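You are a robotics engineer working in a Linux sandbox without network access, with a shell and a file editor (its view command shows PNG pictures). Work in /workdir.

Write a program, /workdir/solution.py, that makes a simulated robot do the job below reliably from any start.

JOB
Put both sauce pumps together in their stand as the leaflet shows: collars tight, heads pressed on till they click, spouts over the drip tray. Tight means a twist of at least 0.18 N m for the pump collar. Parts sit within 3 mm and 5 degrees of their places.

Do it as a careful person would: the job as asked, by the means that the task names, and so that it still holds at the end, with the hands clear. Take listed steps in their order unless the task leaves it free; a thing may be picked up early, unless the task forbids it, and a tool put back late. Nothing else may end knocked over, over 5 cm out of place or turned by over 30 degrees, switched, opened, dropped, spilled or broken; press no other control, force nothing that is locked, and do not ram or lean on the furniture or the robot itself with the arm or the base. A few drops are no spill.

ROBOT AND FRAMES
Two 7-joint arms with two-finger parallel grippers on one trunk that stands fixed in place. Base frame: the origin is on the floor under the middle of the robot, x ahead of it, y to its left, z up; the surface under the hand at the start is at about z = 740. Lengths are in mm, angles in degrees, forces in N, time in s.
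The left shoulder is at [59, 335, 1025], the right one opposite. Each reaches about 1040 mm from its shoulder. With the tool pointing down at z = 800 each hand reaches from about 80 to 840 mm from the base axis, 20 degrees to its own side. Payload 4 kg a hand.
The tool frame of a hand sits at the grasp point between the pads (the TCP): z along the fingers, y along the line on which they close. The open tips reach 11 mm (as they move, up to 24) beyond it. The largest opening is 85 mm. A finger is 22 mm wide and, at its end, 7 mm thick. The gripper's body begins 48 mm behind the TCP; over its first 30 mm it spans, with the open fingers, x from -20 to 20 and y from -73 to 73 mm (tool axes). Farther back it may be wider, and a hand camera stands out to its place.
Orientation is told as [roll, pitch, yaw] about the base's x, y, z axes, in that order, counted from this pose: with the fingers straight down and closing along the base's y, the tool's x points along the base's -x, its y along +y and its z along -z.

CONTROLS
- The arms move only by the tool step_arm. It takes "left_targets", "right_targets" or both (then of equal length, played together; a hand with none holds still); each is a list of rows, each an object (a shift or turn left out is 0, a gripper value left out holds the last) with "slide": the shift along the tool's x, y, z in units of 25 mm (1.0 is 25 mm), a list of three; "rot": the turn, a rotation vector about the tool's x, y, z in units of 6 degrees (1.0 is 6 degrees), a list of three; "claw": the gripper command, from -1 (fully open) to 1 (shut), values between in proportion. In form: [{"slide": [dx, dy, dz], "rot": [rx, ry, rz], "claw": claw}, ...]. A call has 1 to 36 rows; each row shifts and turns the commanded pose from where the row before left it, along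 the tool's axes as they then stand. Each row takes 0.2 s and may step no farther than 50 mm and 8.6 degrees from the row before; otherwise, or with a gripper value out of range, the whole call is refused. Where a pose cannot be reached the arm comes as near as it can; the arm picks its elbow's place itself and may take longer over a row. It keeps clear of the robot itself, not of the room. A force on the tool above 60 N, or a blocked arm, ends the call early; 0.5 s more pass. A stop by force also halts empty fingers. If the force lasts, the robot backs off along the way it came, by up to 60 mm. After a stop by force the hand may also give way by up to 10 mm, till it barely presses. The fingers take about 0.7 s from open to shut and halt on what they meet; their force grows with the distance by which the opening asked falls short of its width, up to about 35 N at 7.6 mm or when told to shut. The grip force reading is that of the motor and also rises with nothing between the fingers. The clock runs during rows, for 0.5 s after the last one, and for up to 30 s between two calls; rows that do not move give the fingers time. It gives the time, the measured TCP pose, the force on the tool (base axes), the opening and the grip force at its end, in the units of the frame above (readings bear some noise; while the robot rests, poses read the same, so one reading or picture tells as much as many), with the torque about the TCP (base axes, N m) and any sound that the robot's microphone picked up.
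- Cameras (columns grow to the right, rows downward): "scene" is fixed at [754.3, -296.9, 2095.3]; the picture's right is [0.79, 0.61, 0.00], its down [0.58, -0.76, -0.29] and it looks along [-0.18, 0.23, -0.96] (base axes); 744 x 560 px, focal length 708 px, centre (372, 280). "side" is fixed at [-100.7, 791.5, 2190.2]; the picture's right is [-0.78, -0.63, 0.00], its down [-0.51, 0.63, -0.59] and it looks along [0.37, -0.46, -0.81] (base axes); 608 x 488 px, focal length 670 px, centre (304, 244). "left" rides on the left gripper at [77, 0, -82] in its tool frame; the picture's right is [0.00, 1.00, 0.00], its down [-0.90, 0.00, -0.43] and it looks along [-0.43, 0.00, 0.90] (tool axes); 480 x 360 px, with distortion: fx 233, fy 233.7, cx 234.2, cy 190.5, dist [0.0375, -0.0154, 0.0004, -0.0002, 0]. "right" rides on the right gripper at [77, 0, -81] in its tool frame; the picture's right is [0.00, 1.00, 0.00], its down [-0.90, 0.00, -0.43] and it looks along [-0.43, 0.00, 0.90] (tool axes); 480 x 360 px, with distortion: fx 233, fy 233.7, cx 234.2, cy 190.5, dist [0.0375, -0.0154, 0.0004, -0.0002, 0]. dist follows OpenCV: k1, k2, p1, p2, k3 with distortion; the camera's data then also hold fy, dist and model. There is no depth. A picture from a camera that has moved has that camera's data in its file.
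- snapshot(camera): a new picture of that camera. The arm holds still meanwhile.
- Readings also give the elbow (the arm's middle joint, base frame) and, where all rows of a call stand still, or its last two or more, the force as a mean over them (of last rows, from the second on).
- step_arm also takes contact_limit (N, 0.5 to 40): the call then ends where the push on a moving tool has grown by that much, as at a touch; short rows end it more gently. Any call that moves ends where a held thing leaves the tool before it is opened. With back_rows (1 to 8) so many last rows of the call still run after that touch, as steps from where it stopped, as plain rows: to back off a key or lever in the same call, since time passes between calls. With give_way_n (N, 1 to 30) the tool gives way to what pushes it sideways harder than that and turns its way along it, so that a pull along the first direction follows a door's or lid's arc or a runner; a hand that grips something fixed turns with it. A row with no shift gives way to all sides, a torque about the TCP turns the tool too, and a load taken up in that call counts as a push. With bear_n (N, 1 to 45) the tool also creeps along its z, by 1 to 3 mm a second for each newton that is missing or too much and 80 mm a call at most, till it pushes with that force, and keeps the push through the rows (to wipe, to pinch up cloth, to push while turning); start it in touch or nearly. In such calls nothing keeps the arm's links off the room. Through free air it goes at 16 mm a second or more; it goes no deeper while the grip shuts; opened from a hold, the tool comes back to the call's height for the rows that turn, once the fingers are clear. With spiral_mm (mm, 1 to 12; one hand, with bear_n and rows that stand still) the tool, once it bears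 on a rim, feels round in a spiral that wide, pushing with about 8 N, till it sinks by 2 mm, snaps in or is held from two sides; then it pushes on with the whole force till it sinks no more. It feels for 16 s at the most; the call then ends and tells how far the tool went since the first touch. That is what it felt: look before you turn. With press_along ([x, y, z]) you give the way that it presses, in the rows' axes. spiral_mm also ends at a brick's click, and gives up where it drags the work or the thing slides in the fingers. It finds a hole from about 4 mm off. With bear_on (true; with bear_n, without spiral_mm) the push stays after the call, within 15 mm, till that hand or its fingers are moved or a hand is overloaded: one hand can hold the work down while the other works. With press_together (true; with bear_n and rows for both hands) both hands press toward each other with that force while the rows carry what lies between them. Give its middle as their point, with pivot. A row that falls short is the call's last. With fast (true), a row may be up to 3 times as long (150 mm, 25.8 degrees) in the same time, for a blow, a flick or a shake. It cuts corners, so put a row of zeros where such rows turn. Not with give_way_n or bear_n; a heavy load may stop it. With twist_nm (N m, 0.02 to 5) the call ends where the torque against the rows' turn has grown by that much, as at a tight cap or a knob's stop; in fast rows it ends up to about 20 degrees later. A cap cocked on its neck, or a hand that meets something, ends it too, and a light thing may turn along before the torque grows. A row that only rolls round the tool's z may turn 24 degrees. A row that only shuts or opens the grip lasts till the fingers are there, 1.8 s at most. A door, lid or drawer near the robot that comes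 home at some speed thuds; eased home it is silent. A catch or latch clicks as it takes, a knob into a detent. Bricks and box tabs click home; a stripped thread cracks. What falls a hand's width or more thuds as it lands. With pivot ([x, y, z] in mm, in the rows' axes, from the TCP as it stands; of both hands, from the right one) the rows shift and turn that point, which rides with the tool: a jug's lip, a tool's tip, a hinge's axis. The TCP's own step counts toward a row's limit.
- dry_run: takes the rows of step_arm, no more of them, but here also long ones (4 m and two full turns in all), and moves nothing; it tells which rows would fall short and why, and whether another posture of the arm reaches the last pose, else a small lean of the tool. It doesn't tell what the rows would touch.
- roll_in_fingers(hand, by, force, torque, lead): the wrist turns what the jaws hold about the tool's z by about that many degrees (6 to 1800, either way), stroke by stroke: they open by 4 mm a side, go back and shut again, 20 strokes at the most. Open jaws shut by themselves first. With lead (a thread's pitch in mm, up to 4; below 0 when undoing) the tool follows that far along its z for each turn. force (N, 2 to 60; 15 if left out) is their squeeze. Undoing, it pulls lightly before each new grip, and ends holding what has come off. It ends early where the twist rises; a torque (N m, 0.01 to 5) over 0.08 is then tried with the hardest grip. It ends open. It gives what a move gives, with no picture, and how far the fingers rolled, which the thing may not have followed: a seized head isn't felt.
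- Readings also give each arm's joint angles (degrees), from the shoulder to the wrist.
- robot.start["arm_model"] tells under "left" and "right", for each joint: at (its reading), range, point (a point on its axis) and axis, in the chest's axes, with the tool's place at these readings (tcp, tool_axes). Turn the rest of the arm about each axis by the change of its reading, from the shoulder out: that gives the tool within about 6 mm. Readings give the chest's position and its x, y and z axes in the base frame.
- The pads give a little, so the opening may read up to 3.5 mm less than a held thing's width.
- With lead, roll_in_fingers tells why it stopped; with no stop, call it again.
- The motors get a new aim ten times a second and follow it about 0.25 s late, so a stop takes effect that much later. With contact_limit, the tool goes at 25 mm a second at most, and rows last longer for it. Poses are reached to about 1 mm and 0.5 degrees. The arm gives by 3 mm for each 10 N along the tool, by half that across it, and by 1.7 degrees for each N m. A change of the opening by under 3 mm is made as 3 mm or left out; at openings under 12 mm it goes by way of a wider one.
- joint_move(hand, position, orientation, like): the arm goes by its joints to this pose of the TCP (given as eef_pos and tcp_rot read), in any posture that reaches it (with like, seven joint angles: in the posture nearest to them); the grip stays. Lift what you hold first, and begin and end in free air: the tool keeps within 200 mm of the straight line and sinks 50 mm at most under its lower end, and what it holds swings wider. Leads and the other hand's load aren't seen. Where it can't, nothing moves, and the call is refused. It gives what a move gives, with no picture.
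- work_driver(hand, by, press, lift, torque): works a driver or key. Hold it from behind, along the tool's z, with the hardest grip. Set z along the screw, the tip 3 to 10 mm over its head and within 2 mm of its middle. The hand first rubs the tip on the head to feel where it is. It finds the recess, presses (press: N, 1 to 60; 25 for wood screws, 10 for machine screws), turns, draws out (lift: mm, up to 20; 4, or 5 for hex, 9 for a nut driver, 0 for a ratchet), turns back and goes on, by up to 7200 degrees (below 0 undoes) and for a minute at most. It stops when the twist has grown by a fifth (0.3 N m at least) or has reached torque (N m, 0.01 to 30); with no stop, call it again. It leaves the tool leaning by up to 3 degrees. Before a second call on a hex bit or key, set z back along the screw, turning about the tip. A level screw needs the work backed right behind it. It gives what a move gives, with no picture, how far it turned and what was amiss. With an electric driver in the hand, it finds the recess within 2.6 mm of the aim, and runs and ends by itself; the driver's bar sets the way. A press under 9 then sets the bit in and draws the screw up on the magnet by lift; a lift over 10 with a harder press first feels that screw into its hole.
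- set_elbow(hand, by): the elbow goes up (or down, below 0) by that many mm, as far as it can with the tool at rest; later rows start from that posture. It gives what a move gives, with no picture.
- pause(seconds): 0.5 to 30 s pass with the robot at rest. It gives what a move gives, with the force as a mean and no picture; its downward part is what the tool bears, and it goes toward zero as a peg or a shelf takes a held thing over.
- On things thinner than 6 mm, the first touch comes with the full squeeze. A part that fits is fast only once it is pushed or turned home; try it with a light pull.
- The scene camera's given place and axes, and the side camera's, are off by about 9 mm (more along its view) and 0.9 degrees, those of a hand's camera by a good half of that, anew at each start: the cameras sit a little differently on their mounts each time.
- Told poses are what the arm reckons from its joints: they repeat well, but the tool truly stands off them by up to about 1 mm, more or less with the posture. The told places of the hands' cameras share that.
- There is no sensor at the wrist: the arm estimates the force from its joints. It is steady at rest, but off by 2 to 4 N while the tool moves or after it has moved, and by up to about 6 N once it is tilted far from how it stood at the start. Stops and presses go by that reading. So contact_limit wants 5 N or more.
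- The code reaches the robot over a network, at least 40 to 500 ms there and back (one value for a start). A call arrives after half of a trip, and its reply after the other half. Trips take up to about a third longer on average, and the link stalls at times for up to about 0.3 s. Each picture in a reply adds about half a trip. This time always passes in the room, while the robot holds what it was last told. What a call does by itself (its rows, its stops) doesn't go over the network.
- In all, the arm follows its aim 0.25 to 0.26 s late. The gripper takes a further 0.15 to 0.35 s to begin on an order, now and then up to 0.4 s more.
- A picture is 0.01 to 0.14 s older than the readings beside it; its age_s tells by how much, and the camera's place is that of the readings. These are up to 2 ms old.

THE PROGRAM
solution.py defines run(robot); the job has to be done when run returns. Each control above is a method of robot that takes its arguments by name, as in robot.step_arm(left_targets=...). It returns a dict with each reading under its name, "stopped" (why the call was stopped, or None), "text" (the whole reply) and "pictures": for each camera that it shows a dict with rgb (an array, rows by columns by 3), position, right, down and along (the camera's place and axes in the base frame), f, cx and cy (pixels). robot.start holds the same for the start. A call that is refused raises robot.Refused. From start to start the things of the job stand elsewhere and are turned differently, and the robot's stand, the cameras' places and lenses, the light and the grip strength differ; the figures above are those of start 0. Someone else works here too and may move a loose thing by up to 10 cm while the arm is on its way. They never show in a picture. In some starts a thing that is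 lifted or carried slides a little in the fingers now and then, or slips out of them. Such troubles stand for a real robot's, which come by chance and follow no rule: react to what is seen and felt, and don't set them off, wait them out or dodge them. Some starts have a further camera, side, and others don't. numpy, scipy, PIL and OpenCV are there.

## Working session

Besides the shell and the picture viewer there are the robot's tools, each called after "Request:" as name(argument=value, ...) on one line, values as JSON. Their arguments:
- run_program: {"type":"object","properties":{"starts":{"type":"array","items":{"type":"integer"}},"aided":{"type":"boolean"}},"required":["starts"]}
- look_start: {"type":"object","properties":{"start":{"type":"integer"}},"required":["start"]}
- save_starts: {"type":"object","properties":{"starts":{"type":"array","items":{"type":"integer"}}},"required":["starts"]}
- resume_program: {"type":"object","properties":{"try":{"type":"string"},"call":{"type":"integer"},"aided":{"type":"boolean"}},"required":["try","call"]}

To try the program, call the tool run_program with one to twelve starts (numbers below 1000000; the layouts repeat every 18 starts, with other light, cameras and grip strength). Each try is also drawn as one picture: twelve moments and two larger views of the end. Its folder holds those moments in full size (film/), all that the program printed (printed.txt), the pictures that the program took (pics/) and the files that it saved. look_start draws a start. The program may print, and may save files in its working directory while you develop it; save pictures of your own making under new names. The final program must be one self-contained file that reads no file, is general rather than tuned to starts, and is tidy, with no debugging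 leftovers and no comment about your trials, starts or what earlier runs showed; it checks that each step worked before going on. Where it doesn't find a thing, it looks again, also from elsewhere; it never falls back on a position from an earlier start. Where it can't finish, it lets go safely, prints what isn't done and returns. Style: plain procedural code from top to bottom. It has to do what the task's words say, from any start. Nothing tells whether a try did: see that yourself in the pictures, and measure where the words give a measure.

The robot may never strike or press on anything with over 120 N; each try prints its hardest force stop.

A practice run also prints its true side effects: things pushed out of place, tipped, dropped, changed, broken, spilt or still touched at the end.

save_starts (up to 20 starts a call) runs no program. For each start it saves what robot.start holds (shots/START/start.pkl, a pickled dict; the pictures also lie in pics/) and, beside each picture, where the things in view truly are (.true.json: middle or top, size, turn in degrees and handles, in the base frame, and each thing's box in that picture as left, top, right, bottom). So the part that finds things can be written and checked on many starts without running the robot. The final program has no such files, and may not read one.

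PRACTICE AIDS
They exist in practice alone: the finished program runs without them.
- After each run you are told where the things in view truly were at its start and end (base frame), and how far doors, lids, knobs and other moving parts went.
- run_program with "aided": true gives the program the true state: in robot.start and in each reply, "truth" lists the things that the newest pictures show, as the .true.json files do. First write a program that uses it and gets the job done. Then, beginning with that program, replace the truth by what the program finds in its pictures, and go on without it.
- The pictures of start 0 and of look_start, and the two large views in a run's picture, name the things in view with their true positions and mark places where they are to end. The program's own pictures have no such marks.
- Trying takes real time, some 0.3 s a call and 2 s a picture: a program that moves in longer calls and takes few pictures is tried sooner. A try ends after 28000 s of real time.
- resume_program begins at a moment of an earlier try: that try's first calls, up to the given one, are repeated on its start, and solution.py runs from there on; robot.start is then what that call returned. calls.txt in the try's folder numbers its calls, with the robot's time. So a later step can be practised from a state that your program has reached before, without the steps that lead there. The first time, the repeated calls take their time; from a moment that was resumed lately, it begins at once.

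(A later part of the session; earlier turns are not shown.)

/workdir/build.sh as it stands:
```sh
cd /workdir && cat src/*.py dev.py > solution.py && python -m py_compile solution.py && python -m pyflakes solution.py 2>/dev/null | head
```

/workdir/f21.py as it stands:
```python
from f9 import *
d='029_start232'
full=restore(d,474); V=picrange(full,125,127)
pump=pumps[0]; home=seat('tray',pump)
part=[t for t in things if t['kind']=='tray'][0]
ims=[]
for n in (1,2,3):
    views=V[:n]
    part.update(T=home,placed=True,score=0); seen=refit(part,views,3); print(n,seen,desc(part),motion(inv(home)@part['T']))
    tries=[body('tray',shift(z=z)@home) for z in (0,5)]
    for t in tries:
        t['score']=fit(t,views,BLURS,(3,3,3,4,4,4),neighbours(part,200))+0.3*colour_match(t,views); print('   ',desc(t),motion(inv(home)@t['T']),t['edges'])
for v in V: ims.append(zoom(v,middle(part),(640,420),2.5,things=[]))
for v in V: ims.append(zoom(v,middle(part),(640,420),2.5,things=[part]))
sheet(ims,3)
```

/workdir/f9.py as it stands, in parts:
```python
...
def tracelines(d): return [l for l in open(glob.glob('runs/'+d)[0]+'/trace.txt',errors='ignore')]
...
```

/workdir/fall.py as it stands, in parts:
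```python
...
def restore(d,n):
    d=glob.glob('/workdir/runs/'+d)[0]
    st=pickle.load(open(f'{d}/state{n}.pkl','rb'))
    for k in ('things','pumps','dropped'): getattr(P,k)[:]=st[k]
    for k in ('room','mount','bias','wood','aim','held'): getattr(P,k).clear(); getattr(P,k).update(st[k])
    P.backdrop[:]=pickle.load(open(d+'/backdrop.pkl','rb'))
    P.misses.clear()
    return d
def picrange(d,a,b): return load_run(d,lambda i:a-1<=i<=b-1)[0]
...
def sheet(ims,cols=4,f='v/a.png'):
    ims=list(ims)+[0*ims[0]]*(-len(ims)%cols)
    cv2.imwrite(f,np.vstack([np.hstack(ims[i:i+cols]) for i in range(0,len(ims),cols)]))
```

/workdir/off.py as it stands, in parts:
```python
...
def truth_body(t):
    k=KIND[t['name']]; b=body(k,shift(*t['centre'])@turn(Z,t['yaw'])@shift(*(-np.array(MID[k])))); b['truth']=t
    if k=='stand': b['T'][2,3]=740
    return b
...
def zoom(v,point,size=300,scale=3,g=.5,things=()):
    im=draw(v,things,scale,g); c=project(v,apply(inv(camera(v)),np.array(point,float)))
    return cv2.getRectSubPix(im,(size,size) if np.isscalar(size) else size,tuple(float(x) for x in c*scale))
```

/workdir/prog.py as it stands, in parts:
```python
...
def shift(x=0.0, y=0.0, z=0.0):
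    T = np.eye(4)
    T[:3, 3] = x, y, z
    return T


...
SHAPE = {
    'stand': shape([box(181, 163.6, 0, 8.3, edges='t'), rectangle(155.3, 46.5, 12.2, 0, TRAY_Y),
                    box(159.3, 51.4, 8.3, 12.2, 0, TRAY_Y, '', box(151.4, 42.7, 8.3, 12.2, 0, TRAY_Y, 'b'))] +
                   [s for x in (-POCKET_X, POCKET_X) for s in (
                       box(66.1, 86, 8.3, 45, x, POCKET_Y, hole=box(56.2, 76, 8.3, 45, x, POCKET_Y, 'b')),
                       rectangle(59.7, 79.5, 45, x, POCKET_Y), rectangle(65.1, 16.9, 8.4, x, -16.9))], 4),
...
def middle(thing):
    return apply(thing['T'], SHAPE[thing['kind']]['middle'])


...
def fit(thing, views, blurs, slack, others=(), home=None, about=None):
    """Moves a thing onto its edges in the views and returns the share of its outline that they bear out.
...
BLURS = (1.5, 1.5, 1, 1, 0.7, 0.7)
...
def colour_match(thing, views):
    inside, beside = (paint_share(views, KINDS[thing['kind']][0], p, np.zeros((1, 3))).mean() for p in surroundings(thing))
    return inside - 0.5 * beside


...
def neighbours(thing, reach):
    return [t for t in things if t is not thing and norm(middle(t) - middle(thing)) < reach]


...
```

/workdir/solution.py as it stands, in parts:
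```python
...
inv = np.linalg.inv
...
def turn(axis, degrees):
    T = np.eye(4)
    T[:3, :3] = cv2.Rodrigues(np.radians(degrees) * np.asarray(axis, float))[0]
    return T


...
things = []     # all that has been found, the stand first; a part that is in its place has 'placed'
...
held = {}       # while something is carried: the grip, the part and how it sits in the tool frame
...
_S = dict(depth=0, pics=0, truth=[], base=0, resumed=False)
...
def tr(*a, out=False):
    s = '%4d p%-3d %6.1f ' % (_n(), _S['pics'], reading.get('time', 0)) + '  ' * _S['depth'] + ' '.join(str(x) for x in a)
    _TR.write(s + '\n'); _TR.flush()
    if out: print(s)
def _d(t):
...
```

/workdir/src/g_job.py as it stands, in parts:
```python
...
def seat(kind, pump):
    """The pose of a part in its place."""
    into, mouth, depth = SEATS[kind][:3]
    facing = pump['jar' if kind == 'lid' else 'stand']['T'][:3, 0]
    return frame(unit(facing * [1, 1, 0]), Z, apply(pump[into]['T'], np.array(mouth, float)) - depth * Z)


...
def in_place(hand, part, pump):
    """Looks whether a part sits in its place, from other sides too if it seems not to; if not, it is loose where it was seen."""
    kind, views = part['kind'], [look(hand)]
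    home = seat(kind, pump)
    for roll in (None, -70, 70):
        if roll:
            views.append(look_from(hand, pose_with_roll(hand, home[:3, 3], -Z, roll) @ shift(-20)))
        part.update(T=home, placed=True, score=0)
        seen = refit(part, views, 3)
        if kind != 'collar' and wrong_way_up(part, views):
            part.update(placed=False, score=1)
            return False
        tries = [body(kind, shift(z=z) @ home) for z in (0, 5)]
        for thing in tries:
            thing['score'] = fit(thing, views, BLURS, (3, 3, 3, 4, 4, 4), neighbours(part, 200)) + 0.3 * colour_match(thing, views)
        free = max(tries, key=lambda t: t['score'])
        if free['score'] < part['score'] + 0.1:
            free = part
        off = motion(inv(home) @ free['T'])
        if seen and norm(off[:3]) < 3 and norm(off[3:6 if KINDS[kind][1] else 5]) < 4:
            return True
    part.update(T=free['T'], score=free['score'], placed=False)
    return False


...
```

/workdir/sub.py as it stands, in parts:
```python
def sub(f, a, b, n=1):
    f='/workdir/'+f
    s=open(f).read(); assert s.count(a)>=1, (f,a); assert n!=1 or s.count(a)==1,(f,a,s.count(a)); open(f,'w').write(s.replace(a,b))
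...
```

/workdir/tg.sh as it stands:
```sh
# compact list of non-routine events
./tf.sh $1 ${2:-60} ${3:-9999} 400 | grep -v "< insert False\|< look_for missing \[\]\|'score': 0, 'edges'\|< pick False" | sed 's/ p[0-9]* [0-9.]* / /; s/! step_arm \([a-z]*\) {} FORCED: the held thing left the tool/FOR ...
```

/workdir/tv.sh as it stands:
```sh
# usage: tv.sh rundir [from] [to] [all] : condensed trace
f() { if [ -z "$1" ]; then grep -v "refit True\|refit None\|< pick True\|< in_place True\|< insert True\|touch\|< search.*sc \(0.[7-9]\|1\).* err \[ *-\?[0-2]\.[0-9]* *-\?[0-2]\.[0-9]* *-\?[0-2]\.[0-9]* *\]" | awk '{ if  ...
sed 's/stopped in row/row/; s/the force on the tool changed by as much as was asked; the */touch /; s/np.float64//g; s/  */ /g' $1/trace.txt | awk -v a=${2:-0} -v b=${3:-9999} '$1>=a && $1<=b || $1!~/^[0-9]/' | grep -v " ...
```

View /workdir/v/a.png

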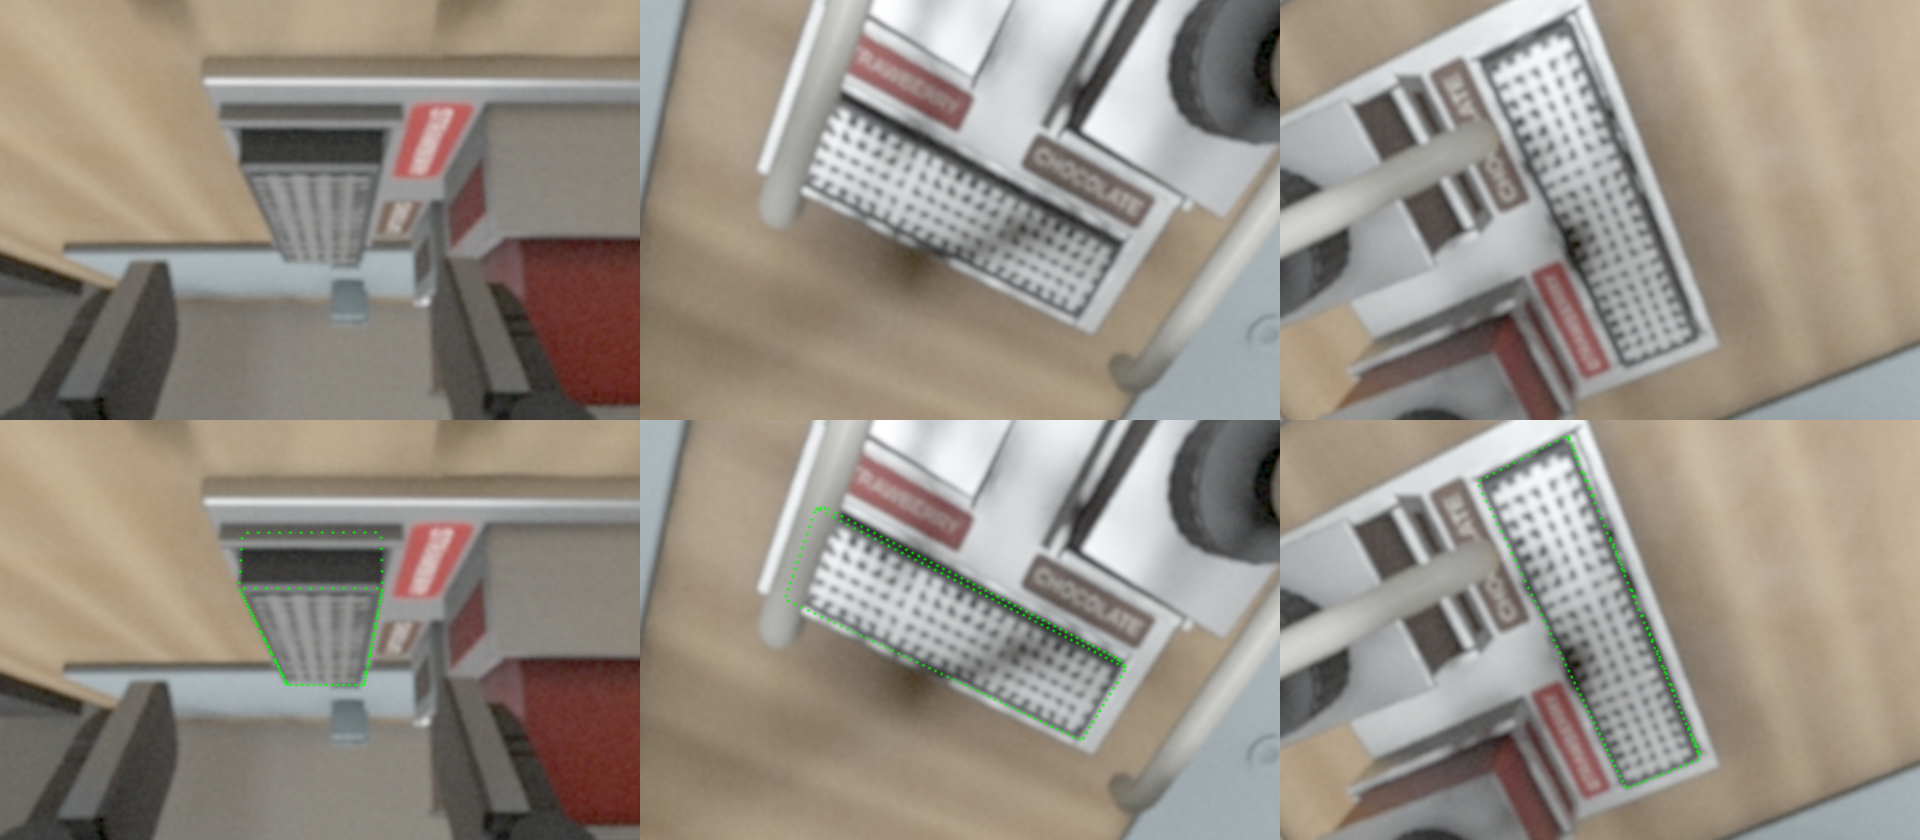

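```bash
cd /workdir && cat > f22.py <<'EOF'
from f9 import *
ims=[]
# close views of the tray just before the grip and in hand, many runs
for d in ['029_start231','029_start233','029_start235','029_start236','029_start237','029_start234']:
    L=tracelines(d); i=[k for k,l in enumerate(L) if '== install tray' in l][0]; call=int(L[i].split()[0]); p=int(L[i].split()[1][1:])
    full=restore(d,call); V=picrange(full,p+1,p+3)
    for v in V[1:3]:
        t=truth_body([q for q in v['truth'] if q['name']=='drip tray'][0]); t['T']=t['T']@shift(z=1)
        ims.append(zoom(v,middle(t),(480,400),3,things=[]))
sheet(ims,4)
EOF
rm -f v/a.png; python3 f22.py
```

```text
(no output)
```

View /workdir/v/a.png

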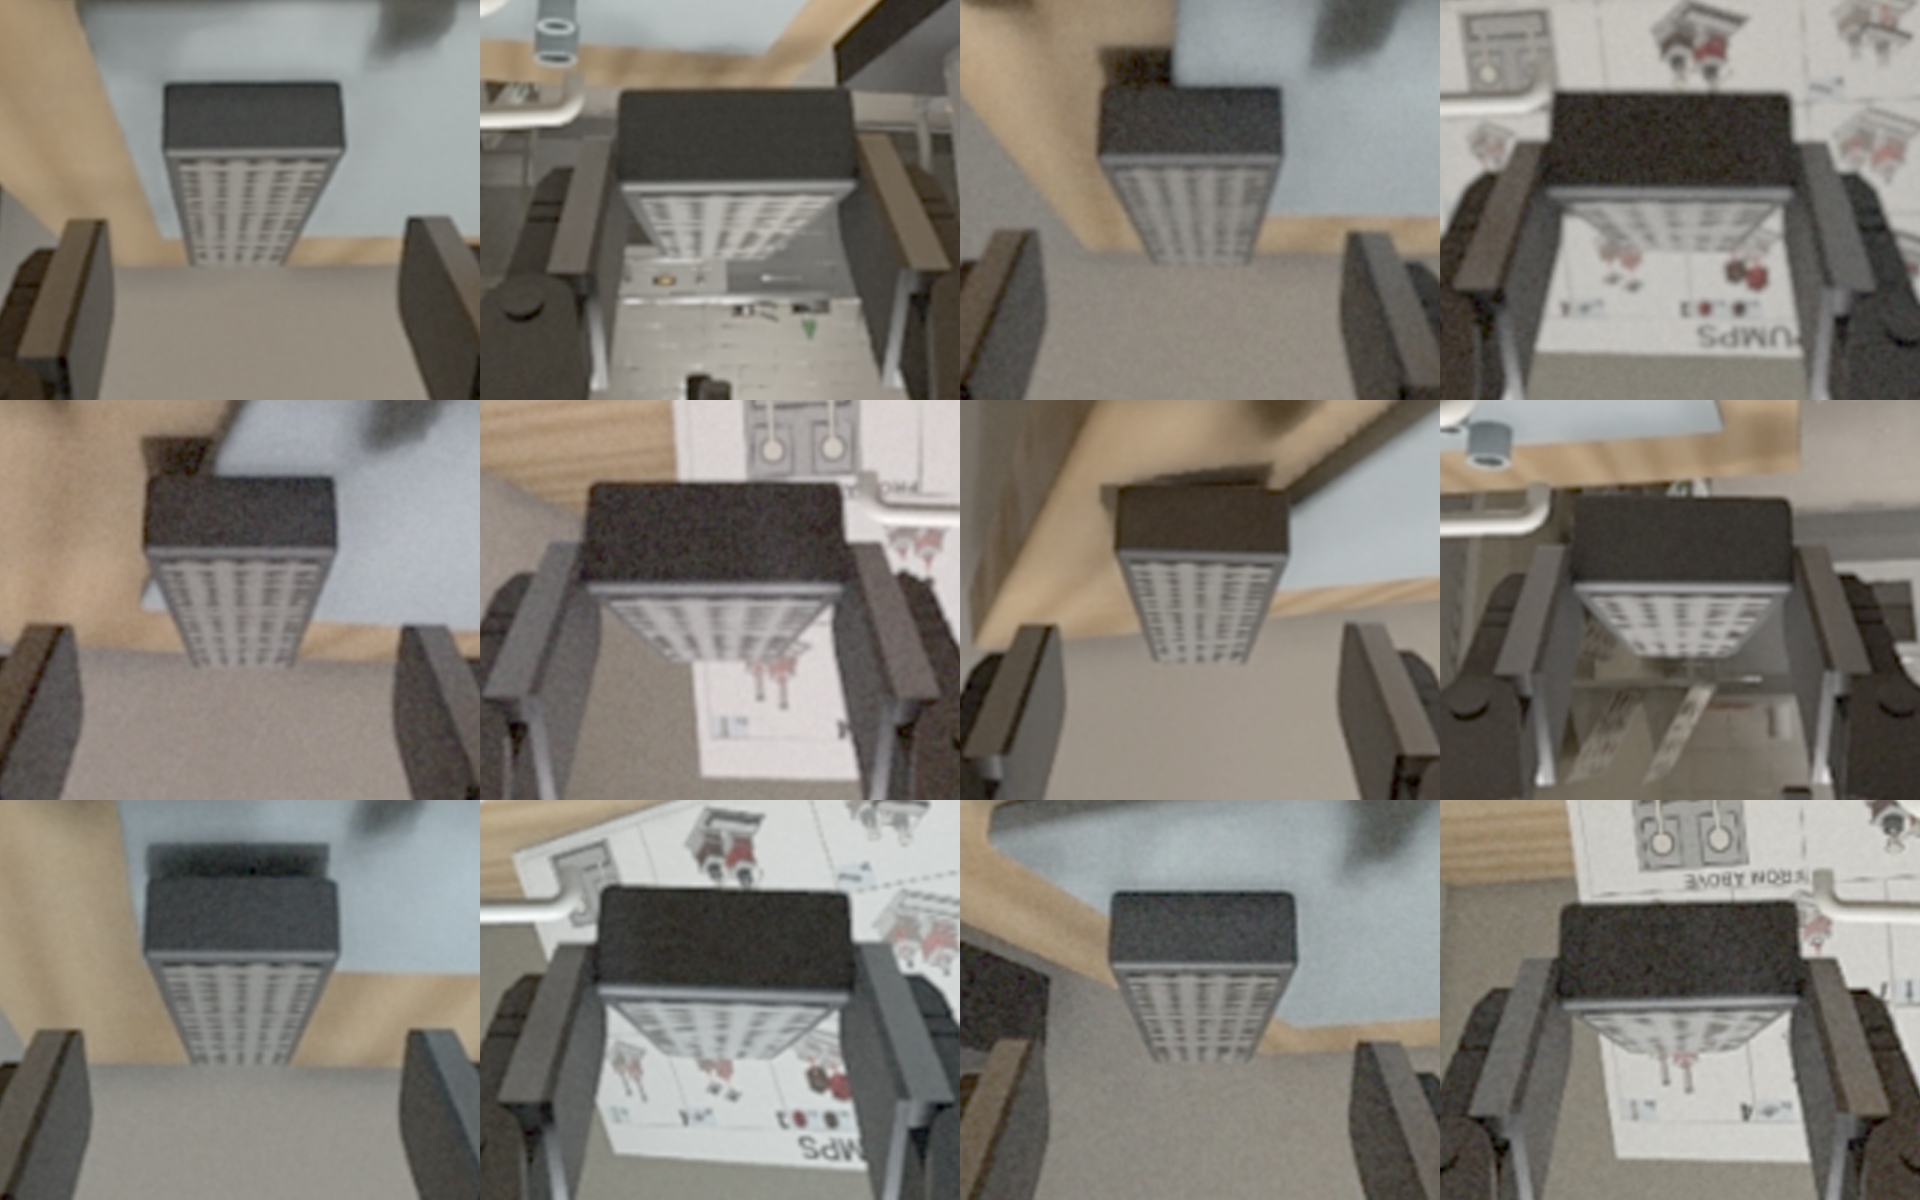

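```bash
cd /workdir && python3 - <<'EOF'
import glob,re,collections
C=collections.Counter(); 
for d in sorted(glob.glob('runs/02[2-9]_*')):
    try: L=open(d+'/trace.txt',errors='ignore').read().split('\n')
    except: continue
    kind=None
    for i,l in enumerate(L):
        if '== install' in l: kind=l.split()[-1]
        if '> in_place' in l: j=i
        if '< in_place' in l:
            n=sum('refit' in x for x in L[j:i]); C[kind,n,'True' in l]+=1
            if 'False' in l or n>1: print(d[5:],kind,'True' in l,[re.sub(r'.*refit (\w+) .*tilt [\d.]+ sc (\S+) \| err (\[.*\]).*ttilt (\S+)',r'\1 \2 \3 tt\4',x) for x in L[j:i] if 'refit' in x])
print(sorted(C.items()))
EOF
```

```text
022_start122 head False ['False 0.29 [-24.2  93.4  -0.5] tt0 ', 'False 0.22 [-24.2  93.4  -0.5] tt0 ', 'False 0.23 [-24.2  93.4  -0.5] tt0 ']
024_start200 barrel True ['True 0.64 [-4.   0.2 -0.2] tt0 ', 'True 0.62 [-0.7 -0.7 -0.2] tt0 ']
024_start200 collar True ['True 0.55 [-0.1  1.1  0.1] tt0 ', 'True 0.63 [-0.1  0.3  0.2] tt0 ']
024_start203 tray True ['True 0.93 [-2.9  2.2  0.8] tt0 ', 'True 0.64 [0.1 1.9 0.8] tt0 ']
025_start210 plunger True ['True 0.53 [-4.1  2.2 -0.7] tt0 ', 'True 0.57 [-0.8  0.6 -0.6] tt0 ']
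025_start213 jar True ['True 0.40 [-0.4 -0.7  0.3] tt180 ', 'True 0.42 [-0.4 -0.1  0.3] tt180 ']
027_start219 jar False ['True 0.35 [-1.7 -0.9 -6.7] tt12 ', 'True 0.37 [-1.6 -1.4 -6.7] tt12 ', 'False 0.33 [-5.7 -2.5 -6.7] tt12 ']
027_start219 jar False ['True 0.33 [-1.6 -0.3 -6.7] tt12 ', 'True 0.35 [-1.2 -1.6 -6.7] tt12 ', 'False 0.29 [-5.6 -3.1 -6.7] tt12 ']
028_start223 barrel True ['True 0.68 [-2.5  0.2 -0.3] tt0 ', 'True 0.63 [-0.1 -0.5 -0.2] tt0 ']
028_start224 head True ['True 0.80 [ 0.3  0.5 -0.5] tt0 ', 'True 0.75 [ 0.   0.3 -0.5] tt0 ']
028_start227 barrel True ['True 0.47 [-2.1  0.2 -0.3] tt0 ', 'True 0.53 [-0.9  0.2 -0.3] tt0 ']
029_start232 tray False ['True 0.95 [-0.6  2.1  0.8] tt0 ', 'True 0.62 [-0.1  0.3  0.7] tt0 ', 'True 0.54 [-0.3 -1.3  0.8] tt0 ']
029_start238 tray True ['True 1.02 [-4.3 -1.6  0.7] tt0 ', 'True 0.76 [-3.4 -1.9  0.7] tt0 ']
[(('barrel', 1, True), 81), (('barrel', 2, True), 3), (('collar', 1, True), 72), (('collar', 2, True), 1), (('head', 1, True), 69), (('head', 2, True), 1), (('head', 3, False), 1), (('jar', 1, True), 94), (('jar', 2, True), 1), (('jar', 3, False), 2), (('lid', 1, True), 89), (('plunger', 1, True), 74), (('plunger', 2, True), 1), (('tray', 1, True), 28), (('tray', 2, True), 2), (('tray', 3, False), 1)]
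```

```bash
cd /workdir && python3 - <<'EOF'
from sub import *
sub('src/g_job.py','''            thing['score'] = fit(thing, views, BLURS, (3, 3, 3, 4, 4, 4), neighbours(part, 200)) + 0.3 * colour_match(thing, views)
''','''            thing['score'] = fit(thing, views, BLURS, slack, neighbours(part, 200), about=home) + 0.3 * colour_match(thing, views)
''')
sub('src/g_job.py','''    home = seat(kind, pump)
    for roll in (None, -70, 70):''','''    home = seat(kind, pump)
    slack = (3, 3, 3, 0.05 if kind == 'tray' else 4, 4, 4)      # the border of the tray's grille would pass for a tilted edge
    for roll in (None, -70, 70):''')
sub('src/g_job.py',"neighbours(part, 200), about=home) +","neighbours(part, 200), about=centre) +")
sub('src/g_job.py',"""    home = seat(kind, pump)
    slack =""","""    home = seat(kind, pump)
    centre = home @ shift(*SHAPE[kind]['middle'])
    slack =""")
EOF
sed -i "s/t\['score'\]=fit(t,views,BLURS,(3,3,3,4,4,4),neighbours(part,200))/t['score']=fit(t,views,BLURS,(3,3,3,.05,4,4),neighbours(part,200),about=home@shift(z=8.5))/" f21.py; python3 f21.py; for s in 233 234 235 238 239; do echo "--- $s"; ./tg.sh runs/029_start$s 70 | cut -c1-170; done
```

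```text
1 True tray [448.44 -55.82 757.8 ] yaw -92 tilt 0.0 sc 0.95 [-3.61 -0.38 -0.01  0.   -0.    0.17]
    tray [448.4  -56.3  757.67] yaw -92 tilt 0.1 sc 0.95 [-3.12 -0.4  -0.14  0.   -0.06  0.19] 98
    tray [447.75 -68.15 759.82] yaw -93 tilt 2.1 sc 0.67 [ 9.09 -0.5   2.02  0.   -2.13 -0.05] 99
2 True tray [449.07 -57.74 757.77] yaw -92 tilt 0.0 sc 0.61 [-1.72  0.34 -0.04  0.   -0.01  0.85]
    tray [448.19 -58.24 757.23] yaw -92 tilt 0.2 sc 0.71 [-1.15 -0.52 -0.58  0.01 -0.2   0.19] 205
    tray [448.24 -58.68 757.98] yaw -93 tilt 0.8 sc 0.56 [-0.88 -0.45  0.17  0.01  0.79  0.06] 241
3 True tray [448.98 -59.33 757.82] yaw -92 tilt 0.0 sc 0.55 [-0.13  0.32  0.    0.    0.01  0.83]
    tray [448.7  -58.84 757.39] yaw -92 tilt 0.4 sc 0.62 [-0.54  0.02 -0.42  0.01 -0.39  0.87] 346
    tray [448.93 -59.98 758.29] yaw -92 tilt 0.9 sc 0.54 [0.37 0.3  0.47 0.01 0.92 0.82] 407
--- 233
 99 search plunger [ 553 -239 801. ] yaw -7 tilt 0 sc 0.68 | err [-0 -0 -0. ] tyaw -91 ttilt 0
 252 == install plunger
 271 ! step_arm right spiral
 353 == install head
 359 refit False head [ 477 -269. 763] yaw -2 tilt 0 sc 0.12 | err [-10 -52. -0] tyaw -3 ttilt 1 
 377 search head [ 492 -197 763] yaw -4 tilt 0 sc 0.78 | err [-0 -0 0] tyaw -4 ttilt 0
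--- 234
 177 == install ball
 231 look_for missing ['ball']
 348 == install head
 367 ! step_arm right spiral
 379 == install head
 398 ! step_arm left spiral
--- 235
 159 == install barrel
 161 make_plan left price 7 tilt 90 w 22 HANDOVER at [661 153 753]
 186 put_down None
 204 == install ball
 259 look_for missing ['ball']
--- 238
 194 == install ball
 248 look_for missing ['ball']
 408 == install tray
 410 make_plan right price 20 tilt 0 w 41 DETOUR at [ 326 -218 758] 
 424 put_down None
 445 ! step_arm right spiral
--- 239
 370 == install tray
 372 make_plan right price 20 tilt 15 w 41 DETOUR at [ 287 -304 758] 
 386 put_down None
```

```bash
cd /workdir && ./tv.sh runs/029_start234 348 405 | cut -c1-230; ./tv.sh runs/029_start233 258 275 | cut -c1-230;  ./tv.sh runs/029_start238 430 450 | cut -c1-230; ./tv.sh runs/029_start232 230 246 | cut -c1-230
```

```text
 348 p99 738.0 == install head
 349 p99 738.0 < make_plan right price 2.4 tilt 15 w 34 at [ 477.8 -256.8 765.4] 
 367 p104 764.1 ! step_arm right {'bear_n': 10, 'spiral_mm': 4} None [] [673.1, 23.2, 922.5] F [-0.4, 3.4, 6.6] w 33.6
 368 p104 781.3 ! step_arm right {'bear_n': 18} None ['heard: snap'] [672.8, 23.3, 918.1] F [-2.2, 2.9, 17.4] w 33.6
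 376 p105 799.8 ! step_arm left {'bear_n': 14} None [] [672.8, 28.6, 932.8] F [-3.2, 2.4, 14.5] w 0.0
 379 p106 805.4 == install head
 380 p106 805.4 < make_plan left price 1.7 tilt 15 w 34 at [420.6 301.6 764.2] 
 390 p109 824.1 in hand moved(tool) [-0.6 1.3 0.4] [-1.5 1.8 -2.5] w 33.6 head [565.1 -21.4 936.6] yaw -11 tilt 2.0 sc 0.68 | err [ 0.1 -2.4 -1.4] tyaw -11.0 ttilt 3
 398 p111 831.7 ! step_arm left {'bear_n': 10, 'spiral_mm': 4} None [] [579.9, 54.3, 921.3] F [-0.5, 0.9, 7.1] w 33.6
 399 p111 849.1 ! step_arm left {'bear_n': 18} None ['heard: snap'] [580.2, 54.0, 917.2] F [-2.7, 2.4, 18.6] w 33.6
 266 p81 467.1 in hand moved(tool) [-1.6 0.2 -0.8] [-0.1 -4. -0.1] w 10.9 plunger [596.7 -54.1 910.8] yaw -148 tilt 3.8 sc 0.45 | err [-1.3 -2.1 -0.2] tyaw -68.0 ttilt 1
 271 p82 471.7 ! step_arm right {'bear_n': 10, 'spiral_mm': 4} row 8 (right hand): it sank and bears again, or is held from two sides; the com [] [593.9, -54.4, 886.8] F [0.7, 0.3, 1.4] w 10
 274 p83 491.9 == install plunger
 437 p118 848.4 in hand moved(tool) [2.2 0.2 6.6] [-0. 4.4 -0.3] w 40.7 tray [403.2 97.2 928.2] yaw 164 tilt 4.3 sc 0.54 | err [ 2.2 -2.8 -0.8] tyaw -16.0 ttilt 4
 445 p120 855.6 ! step_arm right {'bear_n': 10, 'spiral_mm': 4} row 8 (right hand): it sank and bears again, or is held from two sides; the com [] [311.0, 72.7, 777.5] F [0.2, -0.1, 2.7] w 4
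 237 p64 453.8 in hand moved(tool) [-0.7 -0. 6.9] [ 0.1 -0.8 -0.4] w 30.8 lid [ 537.2 -112.2 838. ] yaw 88 tilt 0.9 sc 0.71 | err [-0.8 0.8 -1. ] tyaw -92.0 ttilt 0
 242 p65 458.7 ! step_arm right {'bear_n': 10, 'spiral_mm': 4} row 8 (right hand): it sank and bears again, or is held from two sides; the com [] [536.9, -113.2, 859.3] F [1.7, -0.7, 0.5] w 
 245 p66 468.5 == install barrel
```

```bash
cd /workdir && ./tv.sh runs/029_start234 348 405 all | grep -v "refit True" | cut -c1-250; python3 - <<'EOF'
import glob,re,collections
# how often each kind needed a second attempt
C=collections.Counter();N=collections.Counter()
for d in sorted(glob.glob('/workdir/runs/02[4-9]_*')):
    try: L=open(d+'/trace.txt',errors='ignore').read().split('\n')
    except: continue
    for l in L:
        if '== install' in l: kind=l.split()[-1]
        if '> insert' in l: n=0;sp=0
        if 'in hand' in l: n=globals().get('n',0)+1
        if 'spiral' in l: sp+=1
        if '< insert' in l: C[kind,'True' in l,n-1]+=1
print(sorted(C.items()))
EOF
```

```text
 348 p99 738.0 < in_place True w 54.7 54.7 
 348 p99 738.0 == install head
 349 p99 738.0 < make_plan right price 2.4 tilt 15 w 34 at [ 477.8 -256.8 765.4] 
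 357 p101 753.0 < pick True w 54.7 33.6 
 359 p102 756.6 in hand moved(tool) [-0.9 0.3 1.4] [-0.2 -0. 0.5] w 33.6 head [647.1 -40. 921.5] yaw -14 tilt 0.3 sc 0.67 | err [ 0.1 -1. -1.5] tyaw -14.0 ttilt 0
 362 p103 759.2 in hand moved(tool) [ 0.2 -0. -0.1] [-0. -0.6 -0. ] w 33.6 head [664. -5.8 913.6] yaw -14 tilt 0.8 sc 0.66 | err [ 0. -0.8 -1.4] tyaw -14.0 ttilt 0
 363 p103 759.2 ! step_arm right {'contact_limit': 6} row 4 (right hand): touch [] [671.5, 25.3, 928.4] F [0.7, 2.9, -0.3] w 33.6
 365 p104 762.2 in hand moved(tool) [-0.1 0. -0.1] [ 0. -0.4 0.1] w 33.6 head [664.6 -6.1 911.8] yaw -14 tilt 0.4 sc 0.66 | err [-0.4 -1.1 -1.2] tyaw -14.0 ttilt 1
 366 p104 762.2 ! step_arm right {'contact_limit': 6} row 3 (right hand): touch [] [671.6, 25.2, 928.2] F [1.3, 1.7, 0.6] w 33.6
 367 p104 764.1 ! step_arm right {'bear_n': 10, 'spiral_mm': 4} None [] [673.1, 23.2, 922.5] F [-0.4, 3.4, 6.6] w 33.6
 368 p104 781.3 ! step_arm right {'bear_n': 18} None ['heard: snap'] [672.8, 23.3, 918.1] F [-2.2, 2.9, 17.4] w 33.6
 368 p104 783.5 < insert True w 54.7 33.6 
 376 p105 799.8 ! step_arm left {'bear_n': 14} None [] [672.8, 28.6, 932.8] F [-3.2, 2.4, 14.5] w 0.0
 379 p106 805.4 < in_place True w 52.8 47.2 
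 379 p106 805.4 == install head
 380 p106 805.4 < make_plan left price 1.7 tilt 15 w 34 at [420.6 301.6 764.2] 
 388 p108 818.6 < pick True w 33.2 47.2 
 390 p109 824.1 in hand moved(tool) [-0.6 1.3 0.4] [-1.5 1.8 -2.5] w 33.6 head [565.1 -21.4 936.6] yaw -11 tilt 2.0 sc 0.68 | err [ 0.1 -2.4 -1.4] tyaw -11.0 ttilt 3
 393 p110 826.8 in hand moved(tool) [ 0.1 -0.1 0.1] [-0.7 0.4 0.3] w 33.6 head [571.5 18.3 912.1] yaw -14 tilt 1.1 sc 0.64 | err [-0.5 -1.7 -1.9] tyaw -14.0 ttilt 2
 394 p110 826.8 ! step_arm left {'contact_limit': 6} row 4 (left hand): touch c [] [581.3, 58.1, 928.4] F [0.0, 1.2, 0.9] w 33.6
 396 p111 829.9 in hand moved(tool) [-0.1 -0. -0. ] [-0.1 -0.2 -0. ] w 33.6 head [570.6 17.9 912.8] yaw -14 tilt 0.4 sc 0.65 | err [-0.4 -2.1 -2.2] tyaw -14.0 ttilt 1
 397 p111 829.9 ! step_arm left {'contact_limit': 6} row 4 (left hand): touch c [] [581.7, 56.1, 927.3] F [-2.3, 0.6, -0.5] w 33.6
 398 p111 831.7 ! step_arm left {'bear_n': 10, 'spiral_mm': 4} None [] [579.9, 54.3, 921.3] F [-0.5, 0.9, 7.1] w 33.6
 399 p111 849.1 ! step_arm left {'bear_n': 18} None ['heard: snap'] [580.2, 54.0, 917.2] F [-2.7, 2.4, 18.6] w 33.6
 399 p111 851.4 < insert True w 33.6 47.2 
[(('ball', False, -1), 11), (('ball', True, 1), 64), (('barrel', False, -1), 18), (('barrel', True, 1), 64), (('barrel', True, 3), 1), (('barrel', True, 4), 1), (('collar', False, -1), 8), (('collar', True, 1), 55), (('head', False, -1), 13), (('head', True, 1), 37), (('head', True, 2), 14), (('head', True, 3), 1), (('jar', False, -1), 11), (('jar', False, 0), 7), (('jar', True, 1), 86), (('jar', True, 2), 1), (('lid', False, -1), 19), (('lid', False, 4), 15), (('lid', True, 1), 69), (('lid', True, 2), 1), (('lid', True, 4), 1), (('plunger', False, -1), 9), (('plunger', True, 1), 53), (('plunger', True, 2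), 4), (('tray', False, -1), 2), (('tray', True, 1), 22), (('tray', True, 2), 1)]
```

```bash
cd /workdir && grep -c "insert False" runs/02[89]*/trace.txt | tr '\n' ' '; cat > exp3.py <<'EOF'

_ins = insert
def insert(way, pump):
    if 'fakes' not in _S:
        _S['fakes'] = [['strawberry jar'], ['chocolate jar'], ['lid'], ['plunger'], ['head'], ['tray']][int(_S['rng'].integers(6))]
    if held['part']['kind'] in _S['fakes']:
        _S['fakes'].remove(held['part']['kind'])
        st = things[0]['T']; D = st @ turn(Z, _S['rng'].uniform(0, 360)); D = D @ shift(_S['rng'].uniform(20, 70)) @ inv(D) @ st @ turn(Z, 4) @ inv(st)
        for t in things:
            if t.get('placed'): t['T'] = D @ t['T']
        tr('FAKE stand move', held['part']['kind'], _d(things[0]), out=True)
        way = dict(way, loaded=shift(*(D @ st - st)[:3, 3]) @ way['loaded'])
    return _ins(way, pump)
EOF
./build.sh; cat exp3.py >> solution.py; cp force.off force.json
```

```text
runs/028_start222/trace.txt:2 runs/028_start223/trace.txt:3 runs/028_start224/trace.txt:5 runs/028_start225/trace.txt:1 runs/028_start226/trace.txt:4 runs/028_start227/trace.txt:6 runs/028_start228/trace.txt:5 runs/028_start229/trace.txt:2 runs/028_start230/trace.txt:1 runs/029_start231/trace.txt:0 runs/029_start232/trace.txt:1 runs/029_start233/trace.txt:0 runs/029_start234/trace.txt:0 runs/029_start235/trace.txt:0 runs/029_start236/trace.txt:0 runs/029_start237/trace.txt:0 runs/029_start238/trace.txt:0 runs/029_start239/trace.txt:0 
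```

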